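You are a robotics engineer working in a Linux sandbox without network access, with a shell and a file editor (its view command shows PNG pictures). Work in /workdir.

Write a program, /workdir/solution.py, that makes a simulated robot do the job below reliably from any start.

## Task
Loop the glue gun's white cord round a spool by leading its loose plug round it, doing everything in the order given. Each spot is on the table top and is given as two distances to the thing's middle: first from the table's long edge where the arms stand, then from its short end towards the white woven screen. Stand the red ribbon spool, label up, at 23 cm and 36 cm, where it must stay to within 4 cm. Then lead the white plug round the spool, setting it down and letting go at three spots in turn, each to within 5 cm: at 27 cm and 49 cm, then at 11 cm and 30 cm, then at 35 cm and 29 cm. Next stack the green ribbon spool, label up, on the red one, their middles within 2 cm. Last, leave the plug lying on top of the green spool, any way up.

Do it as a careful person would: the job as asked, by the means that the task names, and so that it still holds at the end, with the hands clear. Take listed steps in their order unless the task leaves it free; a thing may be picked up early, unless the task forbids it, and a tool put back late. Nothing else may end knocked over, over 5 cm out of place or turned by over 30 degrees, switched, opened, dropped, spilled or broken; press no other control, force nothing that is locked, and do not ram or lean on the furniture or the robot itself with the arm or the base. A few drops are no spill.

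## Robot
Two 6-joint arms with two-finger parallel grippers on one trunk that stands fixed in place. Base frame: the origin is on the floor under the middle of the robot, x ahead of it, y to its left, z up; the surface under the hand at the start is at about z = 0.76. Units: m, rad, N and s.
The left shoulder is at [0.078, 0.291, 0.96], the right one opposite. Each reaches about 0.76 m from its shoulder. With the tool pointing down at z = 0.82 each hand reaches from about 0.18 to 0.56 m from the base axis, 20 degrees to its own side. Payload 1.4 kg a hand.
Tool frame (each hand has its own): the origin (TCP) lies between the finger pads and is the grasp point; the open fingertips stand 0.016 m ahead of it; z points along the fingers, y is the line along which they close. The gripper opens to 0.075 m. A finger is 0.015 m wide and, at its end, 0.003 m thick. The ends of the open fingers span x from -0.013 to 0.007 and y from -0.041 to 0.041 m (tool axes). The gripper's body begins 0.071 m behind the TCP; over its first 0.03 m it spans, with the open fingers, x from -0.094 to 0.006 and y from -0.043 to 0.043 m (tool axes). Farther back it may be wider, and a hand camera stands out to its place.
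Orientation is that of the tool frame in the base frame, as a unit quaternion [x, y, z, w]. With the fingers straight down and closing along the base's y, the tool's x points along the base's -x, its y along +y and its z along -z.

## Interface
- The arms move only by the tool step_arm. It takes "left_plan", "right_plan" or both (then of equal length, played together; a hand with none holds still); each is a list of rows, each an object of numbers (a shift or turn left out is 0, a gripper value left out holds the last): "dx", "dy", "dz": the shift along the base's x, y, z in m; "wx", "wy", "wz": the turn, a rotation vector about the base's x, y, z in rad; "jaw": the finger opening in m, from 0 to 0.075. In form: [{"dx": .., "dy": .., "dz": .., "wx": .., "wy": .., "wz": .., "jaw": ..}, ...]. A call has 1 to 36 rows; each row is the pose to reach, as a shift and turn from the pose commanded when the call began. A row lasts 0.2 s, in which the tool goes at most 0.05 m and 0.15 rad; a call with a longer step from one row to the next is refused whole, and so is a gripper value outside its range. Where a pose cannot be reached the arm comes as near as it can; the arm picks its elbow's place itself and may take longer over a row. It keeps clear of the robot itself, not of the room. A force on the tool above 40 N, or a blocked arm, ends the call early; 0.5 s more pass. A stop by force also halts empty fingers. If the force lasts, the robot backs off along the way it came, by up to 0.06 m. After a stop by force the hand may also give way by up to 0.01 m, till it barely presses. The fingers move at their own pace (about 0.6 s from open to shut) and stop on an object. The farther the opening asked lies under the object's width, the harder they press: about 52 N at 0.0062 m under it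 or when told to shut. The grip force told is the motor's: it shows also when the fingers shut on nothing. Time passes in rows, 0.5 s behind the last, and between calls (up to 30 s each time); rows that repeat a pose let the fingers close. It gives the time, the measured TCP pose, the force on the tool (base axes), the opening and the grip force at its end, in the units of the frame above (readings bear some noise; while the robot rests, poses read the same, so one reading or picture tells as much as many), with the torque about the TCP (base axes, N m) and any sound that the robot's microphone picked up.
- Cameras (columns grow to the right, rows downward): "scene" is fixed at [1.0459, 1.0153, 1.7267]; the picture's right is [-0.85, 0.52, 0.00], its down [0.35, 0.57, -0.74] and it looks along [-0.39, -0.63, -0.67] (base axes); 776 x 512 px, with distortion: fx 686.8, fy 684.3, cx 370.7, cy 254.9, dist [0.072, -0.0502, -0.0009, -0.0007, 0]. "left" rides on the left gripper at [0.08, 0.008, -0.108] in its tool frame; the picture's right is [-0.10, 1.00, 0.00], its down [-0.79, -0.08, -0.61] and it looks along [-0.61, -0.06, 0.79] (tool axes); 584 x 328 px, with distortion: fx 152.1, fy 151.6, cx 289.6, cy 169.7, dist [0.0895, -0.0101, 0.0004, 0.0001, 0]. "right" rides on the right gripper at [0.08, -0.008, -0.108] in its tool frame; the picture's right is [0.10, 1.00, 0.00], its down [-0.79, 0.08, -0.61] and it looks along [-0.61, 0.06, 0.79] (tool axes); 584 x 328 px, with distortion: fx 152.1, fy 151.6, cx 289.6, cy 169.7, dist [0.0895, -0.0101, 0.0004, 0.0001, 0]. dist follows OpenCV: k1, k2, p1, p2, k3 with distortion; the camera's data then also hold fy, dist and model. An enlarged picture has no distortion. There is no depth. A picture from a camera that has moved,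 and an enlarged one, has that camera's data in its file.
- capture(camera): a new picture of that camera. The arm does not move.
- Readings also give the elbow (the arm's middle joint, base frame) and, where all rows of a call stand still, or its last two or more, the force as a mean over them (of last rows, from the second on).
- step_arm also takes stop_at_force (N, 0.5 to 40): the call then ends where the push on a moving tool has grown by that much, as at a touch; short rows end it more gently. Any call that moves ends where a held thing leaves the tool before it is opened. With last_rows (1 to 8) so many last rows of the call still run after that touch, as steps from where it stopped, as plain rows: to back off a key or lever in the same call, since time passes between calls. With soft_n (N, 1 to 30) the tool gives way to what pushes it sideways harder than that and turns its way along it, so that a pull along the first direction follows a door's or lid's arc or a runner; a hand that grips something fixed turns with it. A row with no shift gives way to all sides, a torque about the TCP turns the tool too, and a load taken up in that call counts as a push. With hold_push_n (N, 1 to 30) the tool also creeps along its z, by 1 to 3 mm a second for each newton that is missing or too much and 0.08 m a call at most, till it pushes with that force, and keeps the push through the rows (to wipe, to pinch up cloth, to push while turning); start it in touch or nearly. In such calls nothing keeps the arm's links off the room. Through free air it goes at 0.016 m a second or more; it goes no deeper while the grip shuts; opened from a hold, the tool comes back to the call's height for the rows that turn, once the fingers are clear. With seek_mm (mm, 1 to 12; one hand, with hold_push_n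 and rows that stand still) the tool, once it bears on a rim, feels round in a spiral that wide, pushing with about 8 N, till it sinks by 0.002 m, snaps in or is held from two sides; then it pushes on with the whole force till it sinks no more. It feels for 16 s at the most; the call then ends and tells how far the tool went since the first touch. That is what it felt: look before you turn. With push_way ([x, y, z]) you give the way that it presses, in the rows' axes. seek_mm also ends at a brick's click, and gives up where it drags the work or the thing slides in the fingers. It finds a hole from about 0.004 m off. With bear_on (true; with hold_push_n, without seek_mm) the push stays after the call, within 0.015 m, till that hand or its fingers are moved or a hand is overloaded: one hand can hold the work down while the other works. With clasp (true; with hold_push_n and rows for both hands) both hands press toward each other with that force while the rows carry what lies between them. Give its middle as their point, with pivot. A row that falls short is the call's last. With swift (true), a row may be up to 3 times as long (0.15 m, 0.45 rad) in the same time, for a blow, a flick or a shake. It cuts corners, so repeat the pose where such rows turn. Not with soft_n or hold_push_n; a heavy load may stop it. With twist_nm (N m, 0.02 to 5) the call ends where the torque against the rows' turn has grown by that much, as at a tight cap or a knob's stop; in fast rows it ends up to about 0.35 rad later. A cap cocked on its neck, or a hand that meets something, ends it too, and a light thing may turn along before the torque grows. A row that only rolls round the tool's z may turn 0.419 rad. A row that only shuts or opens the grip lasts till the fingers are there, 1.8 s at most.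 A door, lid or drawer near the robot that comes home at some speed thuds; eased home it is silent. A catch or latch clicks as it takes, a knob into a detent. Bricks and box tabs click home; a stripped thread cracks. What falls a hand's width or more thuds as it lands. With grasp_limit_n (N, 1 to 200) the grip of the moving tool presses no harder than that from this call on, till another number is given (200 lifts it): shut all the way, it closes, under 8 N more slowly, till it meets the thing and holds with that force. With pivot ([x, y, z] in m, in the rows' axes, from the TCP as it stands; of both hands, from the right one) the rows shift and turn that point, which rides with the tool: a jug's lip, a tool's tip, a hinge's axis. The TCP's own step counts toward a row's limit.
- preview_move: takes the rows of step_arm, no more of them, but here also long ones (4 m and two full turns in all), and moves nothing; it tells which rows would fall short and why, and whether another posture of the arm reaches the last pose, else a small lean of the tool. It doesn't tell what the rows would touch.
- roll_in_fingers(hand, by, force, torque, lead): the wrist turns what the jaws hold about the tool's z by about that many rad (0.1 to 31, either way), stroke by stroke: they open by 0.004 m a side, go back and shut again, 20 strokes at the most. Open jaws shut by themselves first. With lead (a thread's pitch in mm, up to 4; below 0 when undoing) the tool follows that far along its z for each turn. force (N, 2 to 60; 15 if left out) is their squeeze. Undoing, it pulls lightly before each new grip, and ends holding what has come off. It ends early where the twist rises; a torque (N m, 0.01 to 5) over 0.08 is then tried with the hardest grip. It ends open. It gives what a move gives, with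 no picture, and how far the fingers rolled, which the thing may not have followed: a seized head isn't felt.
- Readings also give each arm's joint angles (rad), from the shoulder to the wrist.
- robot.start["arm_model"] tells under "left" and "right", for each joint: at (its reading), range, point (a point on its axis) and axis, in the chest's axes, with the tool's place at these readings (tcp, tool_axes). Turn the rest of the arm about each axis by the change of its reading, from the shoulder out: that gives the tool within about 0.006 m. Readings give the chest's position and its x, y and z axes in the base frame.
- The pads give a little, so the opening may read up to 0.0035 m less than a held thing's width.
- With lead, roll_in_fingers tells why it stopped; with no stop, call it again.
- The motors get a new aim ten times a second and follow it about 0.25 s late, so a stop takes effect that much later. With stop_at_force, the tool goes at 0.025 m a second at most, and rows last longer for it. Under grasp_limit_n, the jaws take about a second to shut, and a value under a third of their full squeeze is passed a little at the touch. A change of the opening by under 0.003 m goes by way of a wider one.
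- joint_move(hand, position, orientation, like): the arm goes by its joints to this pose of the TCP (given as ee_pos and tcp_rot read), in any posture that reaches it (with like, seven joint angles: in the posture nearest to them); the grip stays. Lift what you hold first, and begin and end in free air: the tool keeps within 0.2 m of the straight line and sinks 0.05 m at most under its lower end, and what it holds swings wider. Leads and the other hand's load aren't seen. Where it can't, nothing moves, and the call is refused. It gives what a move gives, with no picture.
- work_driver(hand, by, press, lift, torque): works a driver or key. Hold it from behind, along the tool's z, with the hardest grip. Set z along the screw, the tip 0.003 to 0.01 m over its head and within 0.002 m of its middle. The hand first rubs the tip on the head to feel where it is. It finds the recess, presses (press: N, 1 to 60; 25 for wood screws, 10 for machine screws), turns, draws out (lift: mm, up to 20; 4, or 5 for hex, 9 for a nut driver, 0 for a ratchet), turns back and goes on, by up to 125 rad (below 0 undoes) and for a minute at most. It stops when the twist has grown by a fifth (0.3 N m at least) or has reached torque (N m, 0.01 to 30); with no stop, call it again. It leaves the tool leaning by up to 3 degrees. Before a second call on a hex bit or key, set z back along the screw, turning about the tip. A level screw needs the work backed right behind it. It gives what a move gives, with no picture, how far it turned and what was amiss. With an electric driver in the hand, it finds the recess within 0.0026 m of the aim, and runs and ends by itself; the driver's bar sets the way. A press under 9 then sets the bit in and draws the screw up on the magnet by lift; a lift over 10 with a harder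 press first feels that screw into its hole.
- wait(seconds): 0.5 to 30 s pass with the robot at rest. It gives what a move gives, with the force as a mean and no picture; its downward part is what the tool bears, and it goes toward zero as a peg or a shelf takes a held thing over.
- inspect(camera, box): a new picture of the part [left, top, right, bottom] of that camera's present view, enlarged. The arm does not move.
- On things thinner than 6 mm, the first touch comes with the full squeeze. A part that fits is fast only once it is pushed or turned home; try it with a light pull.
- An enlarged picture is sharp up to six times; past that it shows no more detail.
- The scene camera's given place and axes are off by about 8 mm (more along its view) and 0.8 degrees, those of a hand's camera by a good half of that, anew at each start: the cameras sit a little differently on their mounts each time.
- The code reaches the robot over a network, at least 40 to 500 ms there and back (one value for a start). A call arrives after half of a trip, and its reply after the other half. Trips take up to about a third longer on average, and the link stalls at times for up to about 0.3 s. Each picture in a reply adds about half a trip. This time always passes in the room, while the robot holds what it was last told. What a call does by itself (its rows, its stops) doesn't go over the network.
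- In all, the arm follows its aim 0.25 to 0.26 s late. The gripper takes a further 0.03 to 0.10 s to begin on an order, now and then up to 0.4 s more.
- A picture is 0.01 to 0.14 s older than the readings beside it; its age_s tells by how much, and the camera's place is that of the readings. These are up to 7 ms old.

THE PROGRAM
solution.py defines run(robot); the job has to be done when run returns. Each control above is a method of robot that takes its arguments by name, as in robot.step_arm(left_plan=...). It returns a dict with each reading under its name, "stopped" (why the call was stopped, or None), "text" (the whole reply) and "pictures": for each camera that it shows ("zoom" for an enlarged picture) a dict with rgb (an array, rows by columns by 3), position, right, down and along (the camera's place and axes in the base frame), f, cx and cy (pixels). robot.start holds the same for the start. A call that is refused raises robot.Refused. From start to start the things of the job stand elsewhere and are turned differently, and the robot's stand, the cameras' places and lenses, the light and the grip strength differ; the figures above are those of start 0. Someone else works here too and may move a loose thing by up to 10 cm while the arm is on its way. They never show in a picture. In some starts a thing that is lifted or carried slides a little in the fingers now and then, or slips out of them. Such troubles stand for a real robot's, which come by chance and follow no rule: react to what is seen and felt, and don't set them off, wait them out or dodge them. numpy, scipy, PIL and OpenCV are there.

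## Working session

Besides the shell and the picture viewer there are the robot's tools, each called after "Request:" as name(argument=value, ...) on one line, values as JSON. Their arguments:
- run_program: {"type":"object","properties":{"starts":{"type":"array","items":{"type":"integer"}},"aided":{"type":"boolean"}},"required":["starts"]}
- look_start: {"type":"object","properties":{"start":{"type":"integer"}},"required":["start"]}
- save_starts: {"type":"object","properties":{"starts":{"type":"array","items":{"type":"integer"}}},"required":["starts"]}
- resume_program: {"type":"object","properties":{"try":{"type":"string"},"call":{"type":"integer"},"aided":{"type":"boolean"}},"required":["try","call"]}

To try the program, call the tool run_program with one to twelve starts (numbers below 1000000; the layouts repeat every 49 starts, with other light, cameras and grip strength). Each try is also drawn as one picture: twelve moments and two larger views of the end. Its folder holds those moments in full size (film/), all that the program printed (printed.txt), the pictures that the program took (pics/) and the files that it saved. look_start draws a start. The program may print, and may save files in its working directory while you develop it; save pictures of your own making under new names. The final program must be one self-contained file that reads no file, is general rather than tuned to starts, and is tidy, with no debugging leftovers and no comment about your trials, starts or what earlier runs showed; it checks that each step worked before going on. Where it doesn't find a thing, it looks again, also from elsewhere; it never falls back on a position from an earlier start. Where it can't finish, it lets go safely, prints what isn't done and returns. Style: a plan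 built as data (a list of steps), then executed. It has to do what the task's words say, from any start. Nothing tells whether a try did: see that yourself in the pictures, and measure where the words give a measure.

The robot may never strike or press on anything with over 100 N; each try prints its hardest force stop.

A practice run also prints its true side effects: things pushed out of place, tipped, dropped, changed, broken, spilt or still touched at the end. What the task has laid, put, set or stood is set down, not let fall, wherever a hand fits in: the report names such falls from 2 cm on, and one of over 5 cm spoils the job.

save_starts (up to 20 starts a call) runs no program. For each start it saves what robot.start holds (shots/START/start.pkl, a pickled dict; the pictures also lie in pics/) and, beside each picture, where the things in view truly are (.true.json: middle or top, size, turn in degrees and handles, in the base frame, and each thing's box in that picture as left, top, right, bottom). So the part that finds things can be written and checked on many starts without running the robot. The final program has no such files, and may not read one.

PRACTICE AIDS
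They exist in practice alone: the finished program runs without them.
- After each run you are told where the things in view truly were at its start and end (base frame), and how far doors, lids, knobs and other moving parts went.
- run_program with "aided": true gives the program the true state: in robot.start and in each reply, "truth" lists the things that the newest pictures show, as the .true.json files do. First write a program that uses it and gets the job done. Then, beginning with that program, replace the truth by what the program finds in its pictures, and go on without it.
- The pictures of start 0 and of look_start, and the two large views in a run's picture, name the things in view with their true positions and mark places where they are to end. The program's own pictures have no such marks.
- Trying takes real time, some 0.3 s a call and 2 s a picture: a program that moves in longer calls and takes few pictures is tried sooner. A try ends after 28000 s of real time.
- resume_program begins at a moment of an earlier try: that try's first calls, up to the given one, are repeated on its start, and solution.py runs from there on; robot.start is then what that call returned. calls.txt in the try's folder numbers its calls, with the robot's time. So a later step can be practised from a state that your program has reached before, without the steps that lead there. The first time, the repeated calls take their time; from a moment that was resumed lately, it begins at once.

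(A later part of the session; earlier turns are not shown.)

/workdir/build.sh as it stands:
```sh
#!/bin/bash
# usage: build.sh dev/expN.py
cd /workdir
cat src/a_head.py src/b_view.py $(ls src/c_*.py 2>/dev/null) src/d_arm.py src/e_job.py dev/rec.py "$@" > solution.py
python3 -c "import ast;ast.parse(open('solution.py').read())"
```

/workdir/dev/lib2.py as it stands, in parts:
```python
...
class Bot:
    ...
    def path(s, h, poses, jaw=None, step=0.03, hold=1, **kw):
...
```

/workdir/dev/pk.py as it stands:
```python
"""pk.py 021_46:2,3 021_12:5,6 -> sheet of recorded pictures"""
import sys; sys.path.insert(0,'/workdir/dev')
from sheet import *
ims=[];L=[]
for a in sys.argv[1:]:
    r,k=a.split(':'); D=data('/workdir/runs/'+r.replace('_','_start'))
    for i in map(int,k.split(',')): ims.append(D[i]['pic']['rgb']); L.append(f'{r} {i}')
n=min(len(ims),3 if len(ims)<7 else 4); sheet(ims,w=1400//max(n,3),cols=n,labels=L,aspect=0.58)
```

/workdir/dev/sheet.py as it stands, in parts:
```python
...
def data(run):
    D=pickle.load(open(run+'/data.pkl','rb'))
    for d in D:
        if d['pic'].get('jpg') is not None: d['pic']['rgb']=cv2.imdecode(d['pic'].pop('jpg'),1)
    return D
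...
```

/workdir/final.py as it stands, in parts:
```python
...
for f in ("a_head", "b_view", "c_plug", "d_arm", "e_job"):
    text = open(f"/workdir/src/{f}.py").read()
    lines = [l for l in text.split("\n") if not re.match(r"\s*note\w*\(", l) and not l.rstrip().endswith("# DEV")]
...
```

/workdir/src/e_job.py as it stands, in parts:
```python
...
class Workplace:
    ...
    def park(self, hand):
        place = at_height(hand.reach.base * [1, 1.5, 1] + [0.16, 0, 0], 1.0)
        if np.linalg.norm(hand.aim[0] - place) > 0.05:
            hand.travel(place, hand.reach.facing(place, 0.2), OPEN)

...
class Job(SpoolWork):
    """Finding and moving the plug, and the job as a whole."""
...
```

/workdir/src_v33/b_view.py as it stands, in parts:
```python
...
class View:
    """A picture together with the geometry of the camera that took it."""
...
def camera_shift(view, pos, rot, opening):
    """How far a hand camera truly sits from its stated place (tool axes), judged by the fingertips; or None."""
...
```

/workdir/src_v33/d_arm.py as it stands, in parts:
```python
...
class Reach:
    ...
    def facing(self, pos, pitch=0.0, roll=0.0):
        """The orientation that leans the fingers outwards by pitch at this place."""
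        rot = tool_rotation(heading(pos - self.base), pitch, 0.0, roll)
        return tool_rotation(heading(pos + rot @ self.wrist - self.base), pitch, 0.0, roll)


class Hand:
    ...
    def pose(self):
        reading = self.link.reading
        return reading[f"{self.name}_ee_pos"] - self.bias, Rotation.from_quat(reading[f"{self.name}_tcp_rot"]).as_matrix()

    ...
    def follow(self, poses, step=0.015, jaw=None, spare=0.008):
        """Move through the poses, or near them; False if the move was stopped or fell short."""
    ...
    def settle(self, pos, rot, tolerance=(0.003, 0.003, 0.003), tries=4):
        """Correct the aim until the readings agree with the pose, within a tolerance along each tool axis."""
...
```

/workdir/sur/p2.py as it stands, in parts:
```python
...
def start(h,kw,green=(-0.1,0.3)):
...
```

```bash
cd /workdir; cat > dev/lay2.py <<'E'
import sys,re,glob,numpy as np
V=lambda s:np.array(s.split(),float)
rows=[]
for a in sys.argv[1:]:
  for r in sorted(glob.glob('/workdir/runs/'+a.replace('_','_start'))):
    T=re.sub(r'[ ]+',' ',open(r+'/log.txt').read()).replace('[ ','[').replace(' ]',']')
    if 'STEP lay' not in T: continue
    pre,L=T.split('STEP lay')
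    zl=[V(m)[2] for m in re.findall(r'spool \w+ l \[.*?\] 1\.[1-9]\d err \[(.*?)\]',pre)]
    zr=[V(m)[2] for m in re.findall(r'spool \w+ r \[.*?\] 1\.[1-9]\d err \[(.*?)\]',pre)]
    M=pre.split('STEP match')[1].split('STEP')[0]
    ml=[V(m)[2] for m in re.findall(r'spool \w+ l \[.*?\] \S+ err \[(.*?)\]',M)][-1]; mr=[V(m)[2] for m in re.findall(r'spool \w+ r \[.*?\] \S+ err \[(.*?)\]',M)][-1]
    h=re.search(r'end\.h plug \[(.*?)\] (\S+) (\S+) (.*) call',L); head=L[:h.start()]
    hov=re.findall(r'spool green (\w) \[(.*?)\] (\S+) err \[(.*?)\]',head)
    lean=re.findall(r'plan %s\w+ \S+ \[(.*?)\]'%hov[-1][0],head)[-1]
    down=float(re.findall(r'down (\S+)',head)[-1]); g=max([V(x) for x in re.findall(r'\[(.*?)\]',h[4])],key=lambda s:s[2])
    nxt=re.search(r'FIND.*?\| \[(.*?)\] (\S+) (\S+)',L[h.end():]); held=V(re.findall(r'HELD \[(.*?)\]',head)[-1])
    P=V(h[1]); Q=V(nxt[1]); e=V(hov[-1][3])
    print(r.split('/')[-1].replace('start','').ljust(10),'zL %4.1f/%4.1f±%.1f zR %4.1f/%4.1f±%.1f'%(ml,np.median(zl),np.std(zl),mr,np.median(zr),np.std(zr)),hov[-1][0],'ln%4.0f'%V(lean)[0],'hov',hov[-1][2],'(%4.1f %4.1f %4.1f)'%tuple(e),'dn%5.1f'%(down*100),'tcp(%4.1f %4.1f)'%tuple((held-V(hov[-1][1]))[:2]),'held(%4.1f %4.1f)'%tuple((P-g)[:2]),'t'+h[3],'->(%4.1f %4.1f %.1f)'%(*(Q-g)[:2],Q[2]),'t'+nxt[3])
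E
python3 dev/lay2.py '029_*' '032_*' '033_*' '034_*' '035_*'
```

```text
029_1      zL  0.2/ 0.1±0.2 zR  0.2/ 0.0±0.3 l ln  34 hov 1.11 (-0.1  0.5  1.0) dn -0.7 tcp( 0.0 -0.3) held( 0.0 -0.1) t4 ->( 0.5  0.5 8.6) t50
029_115    zL -0.2/-0.2±0.1 zR -0.7/-0.9±0.3 l ln -34 hov 1.50 ( 0.2 -0.5 -0.3) dn -0.4 tcp(-0.7  0.1) held(-1.9  0.1) t94 ->(-1.6  0.0 8.5) t90
029_5      zL  0.2/-0.2±0.2 zR  0.2/ 0.3±0.4 l ln  29 hov 1.37 ( 0.0  0.7 -0.1) dn -0.4 tcp( 0.0  0.1) held(-0.5  0.2) t2 ->( 0.2  0.2 8.6) t27
029_59     zL  0.0/-0.2±0.2 zR  0.0/-0.1±0.4 l ln -17 hov 1.29 ( 0.8 -0.2 -0.3) dn  0.4 tcp(-1.2  0.5) held(-1.5  0.5) t86 ->(-0.6  0.4 8.9) t90
029_65     zL -0.3/ 0.1±0.3 zR  1.3/ 1.0±0.3 l ln  17 hov 1.34 ( 0.1  0.0  0.1) dn -0.8 tcp(-0.2  0.8) held( 0.0  0.5) t26 ->(-0.1 -0.1 8.6) t46
029_66     zL  0.4/-0.1±0.4 zR -0.8/-1.1±0.3 l ln -29 hov 1.39 ( 0.6 -1.0 -0.3) dn -0.6 tcp(-0.8  0.1) held(-0.7 -0.1) t90 ->(-0.6 -0.2 8.4) t90
029_7      zL -0.1/-0.2±0.2 zR  0.7/ 0.6±0.3 l ln -11 hov 1.29 ( 0.0  0.8 -0.2) dn -0.2 tcp(-1.1 -0.4) held(-0.7 -0.5) t17 ->( 0.8  0.3 8.3) t44
029_72     zL -0.3/-0.4±0.3 zR  0.8/ 0.2±0.7 l ln -34 hov 1.40 ( 0.7  0.6 -0.9) dn  0.4 tcp(-1.0  0.7) held(-0.8  0.8) t3 ->( 0.2  0.3 8.7) t25
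029_76     zL -0.2/-0.4±0.6 zR  0.3/-0.1±0.2 l ln  29 hov 1.25 ( 0.7  0.5 -1.2) dn -0.2 tcp( 0.2  0.5) held( 0.7  1.0) t25 ->( 0.2  1.3 8.7) t46
029_82     zL  1.4/ 0.5±0.5 zR  0.4/ 0.5±0.2 l ln  52 hov 0.86 (-0.6  0.6  1.1) dn -0.2 tcp( 0.1 -0.2) held( 0.1 -0.1) t4 ->(-0.3 -0.1 8.6) t46
032_297    zL  0.4/ 0.6±0.4 zR  0.4/ 0.4±0.4 l ln -46 hov 1.23 (-0.5  0.6  1.4) dn -0.9 tcp(-1.0  0.7) held(-1.5  0.9) t6 ->( 0.0 -0.1 8.5) t38
032_300    zL -0.2/-0.2±0.1 zR -0.2/-0.4±0.3 l ln -23 hov 1.36 ( 0.1 -0.3 -0.3) dn -0.8 tcp(-0.7  0.4) held(-0.4  0.4) t89 ->( 0.7  0.5 8.9) t90
032_302    zL -0.2/-0.2±0.3 zR -0.5/-0.5±0.5 l ln -17 hov 1.32 ( 0.0 -0.6  0.1) dn -1.0 tcp(-1.2 -0.4) held(-1.3 -0.2) t11 ->( 0.6  0.3 8.3) t44
032_314    zL  0.4/-0.4±0.4 zR  0.4/ 0.2±0.3 l ln -29 hov 1.23 ( 0.4  0.3 -0.9) dn  0.2 tcp(-0.8  0.7) held(-0.9  0.5) t4 ->(-0.1 -0.2 8.4) t39
032_323    zL  1.5/-0.2±0.7 zR  0.0/ 0.0±0.2 l ln -34 hov 1.03 (-0.4 -1.6  1.4) dn  1.0 tcp(-0.2  0.6) held(-0.3  0.2) t54 ->(-0.4 -0.7 8.4) t45
032_325    zL  0.7/ 0.0±0.2 zR  0.0/ 0.0±0.3 l ln -34 hov 1.33 ( 0.8 -0.5  0.1) dn -0.1 tcp(-1.2  0.2) held(-1.6 -0.1) t1 ->(-0.7 -0.5 8.6) t29
032_328    zL -0.3/-0.3±0.1 zR  1.4/ 0.4±0.6 l ln  40 hov 1.15 ( 0.2  0.6 -0.7) dn -0.2 tcp(-0.2 -0.6) held( 0.0 -0.2) t3 ->(-0.1  0.1 8.5) t42
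032_330    zL -0.3/-0.7±0.3 zR  0.0/-0.1±0.2 l ln -40 hov 1.20 ( 0.3  0.7 -0.3) dn -0.7 tcp(-0.6 -0.1) held(-1.2 -0.7) t34 ->( 4.9 -5.6 2.0) t8
032_332    zL  0.5/-0.1±0.2 zR  0.0/ 0.0±0.2 l ln  23 hov 1.28 ( 0.0  0.0  0.1) dn -0.4 tcp( 0.0  0.2) held( 0.2 -0.3) t2 ->( 1.0 -0.4 8.6) t30
032_334    zL  0.3/-0.1±0.2 zR -0.2/-0.6±0.3 l ln -23 hov 1.31 ( 0.9 -0.9 -0.3) dn -0.4 tcp(-1.2 -0.4) held(-1.1 -1.2) t34 ->(-0.7 -1.1 8.6) t32
032_336    zL -0.4/-0.2±0.1 zR  1.7/ 1.2±0.6 l ln  17 hov 1.34 (-0.1  1.6 -0.2) dn -0.5 tcp(-0.8  1.1) held(-0.7  0.9) t35 ->(-0.6  0.7 8.6) t48
032_338    zL  1.2/-0.2±0.5 zR  0.2/ 0.0±0.2 l ln  17 hov 1.26 ( 0.9  0.3 -0.5) dn  0.0 tcp(-0.3  0.5) held(-0.1  0.2) t8 ->(-0.9  0.2 8.5) t44
033_1025   zL -0.2/-0.2±0.3 zR  0.9/ 0.7±0.4 l ln -17 hov 1.30 ( 0.0  0.9 -0.3) dn -1.1 tcp(-0.8 -0.3) held(-1.2 -0.4) t29 ->( 1.9  0.2 8.2) t50
033_1027   zL  0.9/ 0.0±0.4 zR -0.3/-0.7±0.5 l ln -52 hov 0.96 ( 0.4 -0.6  0.4) dn  0.2 tcp( 0.1  0.7) held( 0.4  2.7) t88 ->( 0.1  2.2 8.6) t30
033_23456  zL -0.1/-0.3±0.1 zR  1.5/ 0.3±0.6 l ln  34 hov 1.21 ( 0.2  0.7 -0.8) dn -0.2 tcp(-0.1 -0.7) held(-0.2  0.4) t3 ->(-0.6  0.9 8.3) t49
033_34567  zL  0.1/ 0.0±0.1 zR  0.4/ 0.5±0.3 l ln  11 hov 1.28 ( 0.1  1.0  0.0) dn -0.2 tcp(-0.4  0.5) held(-0.1  0.6) t15 ->( 0.3  0.9 8.6) t41
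033_45678  zL  0.0/-0.2±0.2 zR  0.0/-0.2±0.2 l ln -11 hov 1.26 ( 0.7 -0.1 -0.3) dn -0.5 tcp(10.2  9.3) held( 2.4  5.1) t69 ->( 2.4  5.1 1.7) t69
033_5000   zL -0.5/-0.2±0.1 zR -0.2/-0.2±0.2 l ln -23 hov 1.37 ( 0.1  0.2 -0.3) dn -0.7 tcp(-1.2 -0.7) held(-2.2 -2.2) t26 ->(-2.2 -2.9 7.2) t8
033_67890  zL -0.9/-0.4±0.2 zR -0.4/-0.2±0.3 l ln  29 hov 1.38 ( 0.1  0.0 -0.6) dn -0.2 tcp( 0.3  0.0) held( 1.6  0.7) t38 ->( 1.7  0.7 8.8) t78
033_7777   zL  0.4/ 0.3±0.3 zR  0.9/ 0.7±0.5 l ln -40 hov 1.35 (-0.2  0.6  1.0) dn  0.5 tcp(-0.6  0.2) held( 0.6 -0.4) t47 ->( 1.0 -0.6 8.2) t50
033_78901  zL  0.2/-0.4±0.3 zR  0.0/-0.2±0.3 l ln   0 hov 1.21 ( 0.1 -0.3 -0.4) dn -0.5 tcp(-0.5 -0.0) held(-0.8 -0.1) t13 ->( 1.2  0.7 8.2) t50
033_89012  zL  0.1/-0.2±0.2 zR  0.1/ 0.1±0.3 l ln  17 hov 1.36 (-0.3  0.7  0.0) dn -0.5 tcp(-0.4  0.8) held(-0.5  1.0) t13 ->(-0.9  0.2 8.4) t40
033_997    zL  0.7/-0.2±0.3 zR -0.7/-0.9±0.2 l ln -29 hov 1.39 ( 0.9 -0.8 -0.3) dn -0.7 tcp(-0.7  0.1) held(-0.7  0.0) t90 ->(-0.6 -0.1 8.4) t90
034_1025   zL -0.1/-0.2±0.2 zR  0.9/ 0.7±0.4 l ln -17 hov 1.30 ( 0.1  0.9 -0.4) dn -0.0 tcp(-1.4 -0.2) held(-1.6 -0.6) t28 ->( 0.3  0.1 8.4) t42
034_1027   zL  1.0/ 0.0±0.3 zR -0.4/-0.6±0.5 l ln -46 hov 0.99 ( 0.4 -0.6  0.4) dn -0.5 tcp(-0.1  0.8) held( 0.1  3.2) t85 ->( 0.0  4.0 7.3) t12
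034_12345  zL -0.2/-0.6±0.6 zR -0.2/-0.3±0.2 l ln   0 hov 1.26 ( 0.0  0.0 -0.6) dn  0.1 tcp(-0.2  0.9) held(-0.4  1.4) t2 ->(-0.3  0.8 8.5) t34
034_297    zL  0.6/ 0.5±0.3 zR  0.4/ 0.4±0.4 l ln -46 hov 1.24 (-0.4  0.6  1.4) dn -1.2 tcp(-0.8  0.6) held(-0.7  0.6) t2 ->( 1.5 -0.2 8.5) t35
034_300    zL -0.2/-0.2±0.1 zR -0.2/-0.4±0.3 l ln -23 hov 1.36 ( 0.1 -0.4 -0.2) dn -0.8 tcp(-0.6  0.5) held(-0.2  0.4) t89 ->( 1.2  1.3 8.9) t90
034_34567  zL  0.1/-0.1±0.1 zR  0.4/ 0.5±0.3 l ln  17 hov 1.32 ( 0.1  0.8 -0.1) dn -0.5 tcp(-0.5  0.6) held(-0.3  0.7) t3 ->(-0.5  0.6 8.5) t44
034_45678  zL  0.1/-0.2±0.2 zR -0.2/-0.3±0.1 l ln -11 hov 1.26 ( 0.8 -0.1 -0.4) dn -0.4 tcp(-1.1  0.6) held(-1.2  0.6) t89 ->( 0.9  0.6 9.0) t90
034_72     zL -0.3/-0.4±0.3 zR  0.8/ 0.2±0.7 l ln -34 hov 1.41 ( 0.7  0.6 -0.8) dn  0.2 tcp(-0.9  0.7) held(-0.6  0.8) t9 ->( 0.9  0.0 8.7) t24
034_7777   zL  1.3/ 0.2±0.4 zR  0.6/ 0.6±0.5 l ln -34 hov 1.39 (-0.2  0.3  0.9) dn -1.0 tcp(-1.0  0.4) held(-1.0  0.4) t4 ->( 0.0  0.2 8.7) t25
034_78901  zL  0.2/-0.4±0.3 zR  0.0/-0.2±0.2 l ln   0 hov 1.22 ( 0.0 -0.2 -0.3) dn -0.8 tcp(-0.6  0.0) held(-0.9  0.2) t11 ->( 0.7  0.7 8.3) t47
035_110254 zL  0.1/ 0.0±0.5 zR -0.2/-0.6±0.4 l ln -29 hov 1.12 ( 0.7 -0.7  1.0) dn -1.4 tcp(-1.3  1.3) held(-0.9  1.3) t4 ->( 0.6  0.3 8.5) t38
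035_122512 zL -0.1/-0.2±0.2 zR  0.2/ 0.2±0.2 l ln -23 hov 1.36 ( 0.7  0.7 -0.5) dn -0.9 tcp(-1.2 -0.6) held(-2.0 -0.9) t18 ->( 4.2 -6.8 2.0) t17
035_147014 zL  0.0/ 0.1±0.4 zR  1.0/ 0.1±0.5 l ln -52 hov 1.06 (-0.6  1.2  1.2) dn -1.4 tcp(-0.5  0.9) held(-1.9  2.0) t35 ->(-2.3  2.2 7.8) t26
035_245030 zL -0.1/-0.4±0.3 zR  0.7/ 0.3±0.3 l ln -29 hov 1.38 (-0.4  0.7 -0.4) dn -0.4 tcp(-0.8 -1.1) held(-1.1 -1.2) t22 ->(-0.5 -1.1 8.7) t34
035_294037 zL  0.1/ 0.0±0.3 zR  0.6/ 0.8±0.5 l ln  29 hov 1.30 (-0.3  0.8  1.1) dn -1.3 tcp(-0.5  0.6) held(-0.1  0.6) t89 ->( 3.3  0.5 8.0) t59
035_343039 zL -0.4/-0.4±0.2 zR  0.7/ 0.7±0.2 l ln   0 hov 1.23 (-0.1  0.5 -0.4) dn -0.5 tcp( 0.1  1.1) held(-0.5  0.8) t2 ->(-0.8  0.0 8.4) t40
035_392041 zL -0.3/-0.6±0.4 zR  0.2/ 0.2±0.2 l ln -29 hov 1.23 ( 0.7  0.5 -1.4) dn  0.6 tcp(-0.4 -0.2) held(-1.0 -1.0) t56 ->(-0.1 -0.9 8.7) t47
035_441043 zL  0.0/ 0.1±0.3 zR  0.5/ 0.4±0.2 l ln -11 hov 1.28 ( 0.2  0.2  0.3) dn -0.7 tcp(-1.4 -0.4) held(-0.8 -0.5) t23 ->( 0.9 -0.1 8.4) t45
035_490048 zL -0.3/-0.1±0.2 zR  0.5/ 0.0±0.2 l ln -29 hov 1.24 ( 0.2  0.2  0.3) dn -0.2 tcp(-1.0  1.0) held(-0.8  0.9) t5 ->( 0.1 -0.2 8.4) t40
035_539047 zL -0.4/ 0.0±0.3 zR -0.4/-0.8±0.5 l ln -52 hov 0.57 ( 0.2 -0.7  0.1) dn  0.4 tcp(-0.2  0.8) held( 0.4  1.6) t51 ->( 1.2  0.2 8.4) t44
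```

```bash
cd /workdir; grep -l "short by" runs/03[2-5]*/log.txt runs/029*/log.txt | while read f; do echo $f; grep "short by" $f | cut -c14-150; grep " down" $f | awk '{print}' | sed -E 's/.*\[ *[^ ]+ +([^ ]+).*/\1/' | tr '\n' ' '; echo; done; grep -rh "out of reach" runs/00*/log.txt runs/01*/log.txt runs/00*/printed.txt 2>/dev/null | cut -c1-420 | sort -u | head -4
```

```text
runs/032_start332/log.txt
 hand s the arm can: row 1 (row 1: the arm would meet the robot's body; short by 0.003 m and 0.0 rad)
 hand s the arm can: row 1 (row 1: the arm would meet the robot's body; short by 0.004 m and 0.0 rad)
7.5 3.9 7.8 6.2 2.1 3. 6.6 3.3 7.2 -4.1 5.3 4.9 
runs/032_start336/log.txt
hand  s the arm can: row 2 (row 2: the arm would meet the robot's body; short by 0.013 m and 0.0 rad)
7.1 17. 16.3 16.4 22.5 18.5 19.3 17.4 14.7 18.8 17. 18.7 16.9 
runs/032_start338/log.txt
hand  s the arm can: row 4 (row 4: the arm would meet the robot's body; short by 0.004 m and 0.0 rad)
7.6 8.2 8.3 5.6 -0.7 5.2 6.9 7.7 9.9 2.6 10.7 9. 
runs/033_start34567/log.txt
hand  as the arm can: row 2 (row 2: the arm would meet the robot's body; short by 0.01 m and 0.0 rad)
6.8 13.3 7.2 5.2 2.3 5.1 6.7 12.9 16.4 15.1 12.8 17.1 14.9 
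runs/033_start45678/log.txt
hand  as the arm can: row 2 (row 2: the arm would meet the robot's body; short by 0.01 m and 0.0 rad)
4.3 14.2 6. 3.9 3.9 6.7 5.5 14.3 16.9 11.6 16.7 5.3 9.2 
runs/033_start67890/log.txt
 hand s the arm can: row 6 (row 6: the arm would meet the robot's body; short by 0.013 m and 0.0 rad)
8.1 6.1 8.6 6.5 -0.3 2.9 7.1 3.4 6.4 -3.1 4. 5. 
runs/034_start34567/log.txt
hand  as the arm can: row 2 (row 2: the arm would meet the robot's body; short by 0.01 m and 0.0 rad)
4.7 14. 9. 7. 1.9 2.9 5.6 12.5 11.9 12.6 16.1 14.3 13.5 13.9 
runs/034_start45678/log.txt
hand  as the arm can: row 2 (row 2: the arm would meet the robot's body; short by 0.01 m and 0.0 rad)
4.2 14.7 5.5 6.4 1.8 4.8 4.3 12.5 18.4 18.5 16.2 15.7 16.9 15.4 
runs/035_start196018/log.txt
hand  s the arm can: row 3 (row 3: the arm would meet the robot's body; short by 0.022 m and 0.0 rad)
hand   arm can: row 8 (row 8: joint 4 at its end (1 is at the shoulder); short by 0.01 m and 0.0 rad)
hand  rm can: row 3 (row 3: joint 4 at its end (1 is at the shoulder); short by 0.004 m and 0.07 rad)
hand  rm can: row 3 (row 3: joint 4 at its end (1 is at the shoulder); short by 0.003 m and 0.07 rad)
hand  m can: row 6 (row 6: joint 4 at its end (1 is at the shoulder); short by 0.016 m and 0.122 rad)
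7.3 25.8 8.8 4.9 2.5 6.1 6.9 24.5 19.3 
runs/029_start5/log.txt
 hand s the arm can: row 1 (row 1: the arm would meet the robot's body; short by 0.004 m and 0.0 rad)
6.7 4.9 6.5 7.8 5.3 5.2 7. 3.4 7. -2.9 3.9 5.3 
runs/029_start59/log.txt
hand  s the arm can: row 2 (row 2: the arm would meet the robot's body; short by 0.008 m and 0.0 rad)
5.1 12.6 4.7 3.7 2.4 4.8 5.4 5.5 12.9 17.7 14.9 2.9 6.1 12. 14.9 
runs/029_start7/log.txt
 hand s the arm can: row 2 (row 2: the arm would meet the robot's body; short by 0.008 m and 0.0 rad)
8.6 5.6 7.4 6. 0.4 4.3 8. 3.7 8.1 4.4 7.6 0.2 7.5 4.6 
```

```bash
cd /workdir; cat > dev/exp7.py <<'E'
def run(robot):
    j=Job(robot); h=j.hands[0]; j.park(j.hands[1])
    home=np.array([0.32,0.29,0.95]); R0=h.reach.facing(home,0.0)
    def P(): r=j.link.reading; return np.array(r['left_ee_pos']),Rotation.from_quat(r['left_tcp_rot'])
    def go(d,w=(0,0,0),n=10,extra=0):
        rows=[dict(zip(("dx","dy","dz","wx","wy","wz"),(np.r_[d,w]*k/n).tolist())) for k in list(range(1,n+1))+[n]*extra]
        j.link.reading=robot.step_arm(left_plan=rows); return j.link.reading
    for name,d,w in (('body',(-0.17,0,-0.06),(0,0,0)),('far',(0.42,0,0),(0,0,0)),('joint',(0,0,0),(0,1.2,0))):
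        h.aim=h.pose(); h.follow([(home,R0)]); h.settle(home,R0); p0,r0=P()
        r=go(d,w,12,1); p1,r1=P()
        print(name,'stopped',r['stopped'],'moved',(p1-p0).round(3),(r1*r0.inv()).as_rotvec().round(2),'t',r['time_s']); print('  ',[l for l in r['text'].split('\n') if 'short' in l or 'reach' in l])
        r=go(-(p1-p0),-(r1*r0.inv()).as_rotvec(),12,1); p2,r2=P()
        print('  back',(p2-p0).round(3),(r2*r0.inv()).as_rotvec().round(2),'t',r['time_s'],[l[-120:] for l in r['text'].split('\n') if 'short' in l or 'reach' in l])
E
./build.sh dev/exp7.py
```

```text
(no output)
```

Request:
run_program(starts=[0])

```text
start 0: the program ran to its end; ended at 25 s after 12 calls; force stops 0; side effects: none; picture: runs/036_start0/film.png
truly, at the start (base frame, m): ribbon spool middle [0.499, -0.042, 0.777], turned 89.0 degrees; craft table far end top [0.55, 0.23, 0.76], turned 0.0 degrees; glue gun plug middle [0.61, -0.019, 0.78], turned 156.0 degrees; craft table top [0.66, -0.5, 0.76], turned 0.0 degrees; ribbon spool middle [0.334, -0.108, 0.777], turned 39.0 degrees; small wooden block middle [0.33, -0.33, 0.765], turned 0.0 degrees; craft adhesive tube middle [0.52, -0.23, 0.771], turned 90.0 degrees; small wooden block middle [0.25, -0.33, 0.765], turned 0.0 degrees; small wooden block middle [0.41, -0.33, 0.765], turned 0.0 degrees; adhesive tube cap middle [0.582, -0.23, 0.779], turned 90.0 degrees; wooden plaque middle [0.55, -0.33, 0.767], turned 0.0 degrees; small wooden block middle [0.45, -0.41, 0.765], turned 0.0 degrees; candle holder middle [0.318, -0.506, 0.822], turned 0.0 degrees; round glass plate middle [0.32, -0.51, 0.762], turned 0.0 degrees; wooden slat middle [0.723, -0.13, 0.773], turned 90.0 degrees
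truly, at the end (base frame, m): ribbon spool middle [0.499, -0.042, 0.777], turned 89.0 degrees; craft table far end top [0.55, 0.23, 0.76], turned 0.0 degrees; glue gun plug middle [0.61, -0.019, 0.78], turned 156.0 degrees; craft table top [0.66, -0.5, 0.76], turned 0.0 degrees; ribbon spool middle [0.334, -0.108, 0.777], turned 39.0 degrees; candle holder middle [0.318, -0.506, 0.822], turned 0.0 degrees; small wooden block middle [0.25, -0.33, 0.765], turned 0.0 degrees; round glass plate middle [0.32, -0.51, 0.762], turned 0.0 degrees; small wooden block middle [0.33, -0.33, 0.765], turned 0.0 degrees; small wooden block middle [0.41, -0.33, 0.765], turned 0.0 degrees; small wooden block middle [0.45, -0.41, 0.765], turned 0.0 degrees; square base board middle [0.545, -0.47, 0.766], turned 0.0 degrees; wooden plaque middle [0.55, -0.33, 0.767], turned 0.0 degrees; craft adhesive tube middle [0.52, -0.23, 0.771], turned 90.0 degrees; wooden slat middle [0.237, -0.82, 0.773], turned 90.0 degrees; paint brush middle [0.562, -0.6, 0.767], turned -17.0 degrees
truly, parts that move: loaded glue stick slides from 0 (shut) to 134 (open) mm: 0 at the start, 0 to 0 on the way, 0 at the end
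body stopped None moved [-0.115  0.002 -0.043] [-0.01  0.02 -0.  ] t 10.2
   ["left hand out of reach, approached as far as the arm can: row 9 (row 9: the arm would meet the robot's body; short by 0.014 m and 0.0 rad)"]
  back [-0.001 -0.002 -0.001] [-0.01 -0.01 -0.  ] t 13.4 []
far stopped None moved [ 0.163 -0.001 -0.001] [-0.   -0.03  0.  ] t 16.0
   ['left hand out of reach, approached as far as the arm can: row 5 (row 5: joint 4 at its end (1 is at the shoulder); short by 0.019 m and 0.0 rad)']
  back [-0.006  0.002 -0.001] [ 0.    0.04 -0.  ] t 19.2 []
joint stopped None moved [-0.001 -0.     0.002] [ 0.01  0.33 -0.  ] t 21.8
   ['left hand out of reach, approached as far as the arm can: row 5 (row 5: joint 4 at its end (1 is at the shoulder); short by 0.002 m and 0.14 rad)']
  back [ 0.001 -0.001 -0.003] [-0.    0.02 -0.  ] t 25.0 []
```

```bash
cd /workdir; cat > dev/exp7.py <<'E'
def run(robot):
    j=Job(robot); h=j.hands[0]; j.park(j.hands[1])
    home=np.array([0.45,0.2,0.98])
    def P(): r=j.link.reading; return np.array(r['left_ee_pos']),Rotation.from_quat(r['left_tcp_rot'])
    def go(d,w=(0,0,0),n=10,extra=0):
        rows=[dict(zip(("dx","dy","dz","wx","wy","wz"),(np.r_[d,w]*k/n).tolist())) for k in list(range(1,n+1))+[n]*extra]
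        j.link.reading=robot.step_arm(left_plan=rows); return j.link.reading
    for name,pitch,d,n in (('far',0.9,(0.45,-0.2,0),12),('far slow',0.9,(0.45,-0.2,0),34),('far2',0.6,(0.3,-0.3,0),10),('down',0.3,(0.1,-0.5,-0.06),12)):
        R0=h.reach.facing(home,pitch)
        h.aim=h.pose(); h.follow([(home,R0)]); h.settle(home,R0); p0,r0=P()
        r=go(d,(0,0,0),n,1); p1,r1=P()
        print(name,'stopped',r['stopped'],'moved',(p1-p0).round(3),(r1*r0.inv()).as_rotvec().round(2),'t',r['time_s'],'step',np.array(d)/n); print('  ',[l for l in r['text'].split('\n') if 'short' in l or 'reach' in l])
        r=go(-(p1-p0),-(r1*r0.inv()).as_rotvec(),12,1); p2,r2=P()
        print('  back',(p2-p0).round(3),(r2*r0.inv()).as_rotvec().round(2),'t',r['time_s'],[l[-120:] for l in r['text'].split('\n') if 'short' in l or 'reach' in l])
E
./build.sh dev/exp7.py
```

```text
(no output)
```

Request:
run_program(starts=[0], aided=true)

```text
start 0: the program ran to its end; ended at 35 s after 16 calls; force stops 0; side effects: none; picture: runs/037_start0/film.png
truly, at the start (base frame, m): ribbon spool middle [0.499, -0.042, 0.777], turned 89.0 degrees; craft table far end top [0.55, 0.23, 0.76], turned 0.0 degrees; glue gun plug middle [0.61, -0.019, 0.78], turned 156.0 degrees; craft table top [0.66, -0.5, 0.76], turned 0.0 degrees; ribbon spool middle [0.334, -0.108, 0.777], turned 39.0 degrees; small wooden block middle [0.33, -0.33, 0.765], turned 0.0 degrees; craft adhesive tube middle [0.52, -0.23, 0.771], turned 90.0 degrees; small wooden block middle [0.25, -0.33, 0.765], turned 0.0 degrees; small wooden block middle [0.41, -0.33, 0.765], turned 0.0 degrees; adhesive tube cap middle [0.582, -0.23, 0.779], turned 90.0 degrees; wooden plaque middle [0.55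, -0.33, 0.767], turned 0.0 degrees; small wooden block middle [0.45, -0.41, 0.765], turned 0.0 degrees; candle holder middle [0.318, -0.506, 0.822], turned 0.0 degrees; round glass plate middle [0.32, -0.51, 0.762], turned 0.0 degrees; wooden slat middle [0.723, -0.13, 0.773], turned 90.0 degrees
truly, at the end (base frame, m): ribbon spool middle [0.499, -0.042, 0.777], turned 89.0 degrees; craft table far end top [0.55, 0.23, 0.76], turned 0.0 degrees; glue gun plug middle [0.61, -0.019, 0.78], turned 156.0 degrees; craft table top [0.66, -0.5, 0.76], turned 0.0 degrees; ribbon spool middle [0.334, -0.108, 0.777], turned 39.0 degrees; candle holder middle [0.318, -0.506, 0.822], turned 0.0 degrees; small wooden block middle [0.25, -0.33, 0.765], turned 0.0 degrees; round glass plate middle [0.32, -0.51, 0.762], turned 0.0 degrees; small wooden block middle [0.33, -0.33, 0.765], turned 0.0 degrees; small wooden block middle [0.41, -0.33, 0.765], turned 0.0 degrees; small wooden block middle [0.45, -0.41, 0.765], turned 0.0 degrees; square base board middle [0.545, -0.47, 0.766], turned 0.0 degrees; loaded glue stick middle [0.833, 0.12, 0.918], slid to 0.0 (shut 0.0, open 0.134); wooden plaque middle [0.55, -0.33, 0.767], turned 0.0 degrees; metal disc middle [0.743, 0.414, 0.762], turned 0.0 degrees; hot glue gun middle [0.821, 0.081, 0.792], turned 74.0 degrees
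truly, parts that move: loaded glue stick slides from 0 (shut) to 134 (open) mm: 0 at the start, 0 to 0 on the way, 0 at the end; glue gun trigger turns from 0 (shut) to 20 (open) degrees: -0 at the start, -0 to -0 on the way, -0 at the end; glue gun stand turns from 0 (shut) to 120 (open) degrees: -0 at the start, -0 to -0 on the way, -0 at the end
far stopped None moved [ 0.236 -0.1    0.014] [-0.01 -0.04 -0.  ] t 9.2 step [ 0.0375 -0.0167  0.    ]
   ['left hand out of reach, approached as far as the arm can: row 7 (row 7: the arm is stretched; short by 0.034 m and 0.0 rad)']
  back [-0.003 -0.003 -0.013] [0.01 0.04 0.01] t 12.3 []
far slow stopped None moved [ 0.24  -0.104  0.02 ] [-0.02 -0.06 -0.01] t 17.8 step [ 0.0132 -0.0059  0.    ]
   ['left hand out of reach, approached as far as the arm can: row 19 (row 19: the arm is stretched; short by 0.016 m and 0.0 rad)']
  back [-0.003 -0.002 -0.023] [0.01 0.05 0.01] t 20.9 []
far2 stopped None moved [ 0.135 -0.132  0.009] [-0.02 -0.02 -0.01] t 24.8 step [ 0.03 -0.03  0.  ]
   ["left hand out of reach, approached as far as the arm can: row 5 (row 5: the arm can't take that pose from this posture; short by 0.025 m and 0.0 rad)"]
  back [-0.    -0.    -0.012] [0.02 0.03 0.01] t 28.1 []
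down stopped None moved [ 0.046 -0.181 -0.011] [-0.05 -0.06 -0.  ] t 31.9 step [ 0.0083 -0.0417 -0.005 ]
   ['left hand out of reach, approached as far as the arm can: row 5 (row 5: joint 4 at its end (1 is at the shoulder); short by 0.037 m and 0.0 rad)']
  back [-0.011  0.008 -0.015] [0.05 0.07 0.01] t 35.1 []
```

```bash
cd /workdir/dev; cat > sh1.py <<'E'
import sys; sys.path.insert(0,'/workdir/dev')
from sheet import *
for f in ('a_head','b_view'): exec(open(f'/workdir/src/{f}.py').read())
np.set_printoptions(precision=1,suppress=True,linewidth=200)
for r in sys.argv[1:]:
    D=data('/workdir/runs/'+r.replace('_','_start'))
    for cam in ('left','right'):
        S=[];n=0
        for i,d in enumerate(D):
            if d['cam']==cam and d['zoom'] and d['opening']>0.05:
                n+=1; s=camera_shift(View(d['pic']),*d['pose'],d['opening'])
                if s is not None: S.append(np.r_[i,s*1000,d['opening']*1000])
        S=np.array(S); print(r,cam,len(S),'of',n,'median',np.median(S[:,1:],0),'mad',np.median(abs(S-np.median(S,0)),0)[1:])
        if len(sys.argv)==2: print(S[:12])
E
python3 sh1.py 035_102900; python3 pk.py 035_102900:24,25,29,94,97,105
```

```text
Traceback (most recent call last):
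  File "/workdir/dev/sh1.py", line 13, in <module>
    S=np.array(S); print(r,cam,len(S),'of',n,'median',np.median(S[:,1:],0),'mad',np.median(abs(S-np.median(S,0)),0)[1:])
                                                                ~^^^^^^
IndexError: too many indices for array: array is 1-dimensional, but 2 were indexed
```

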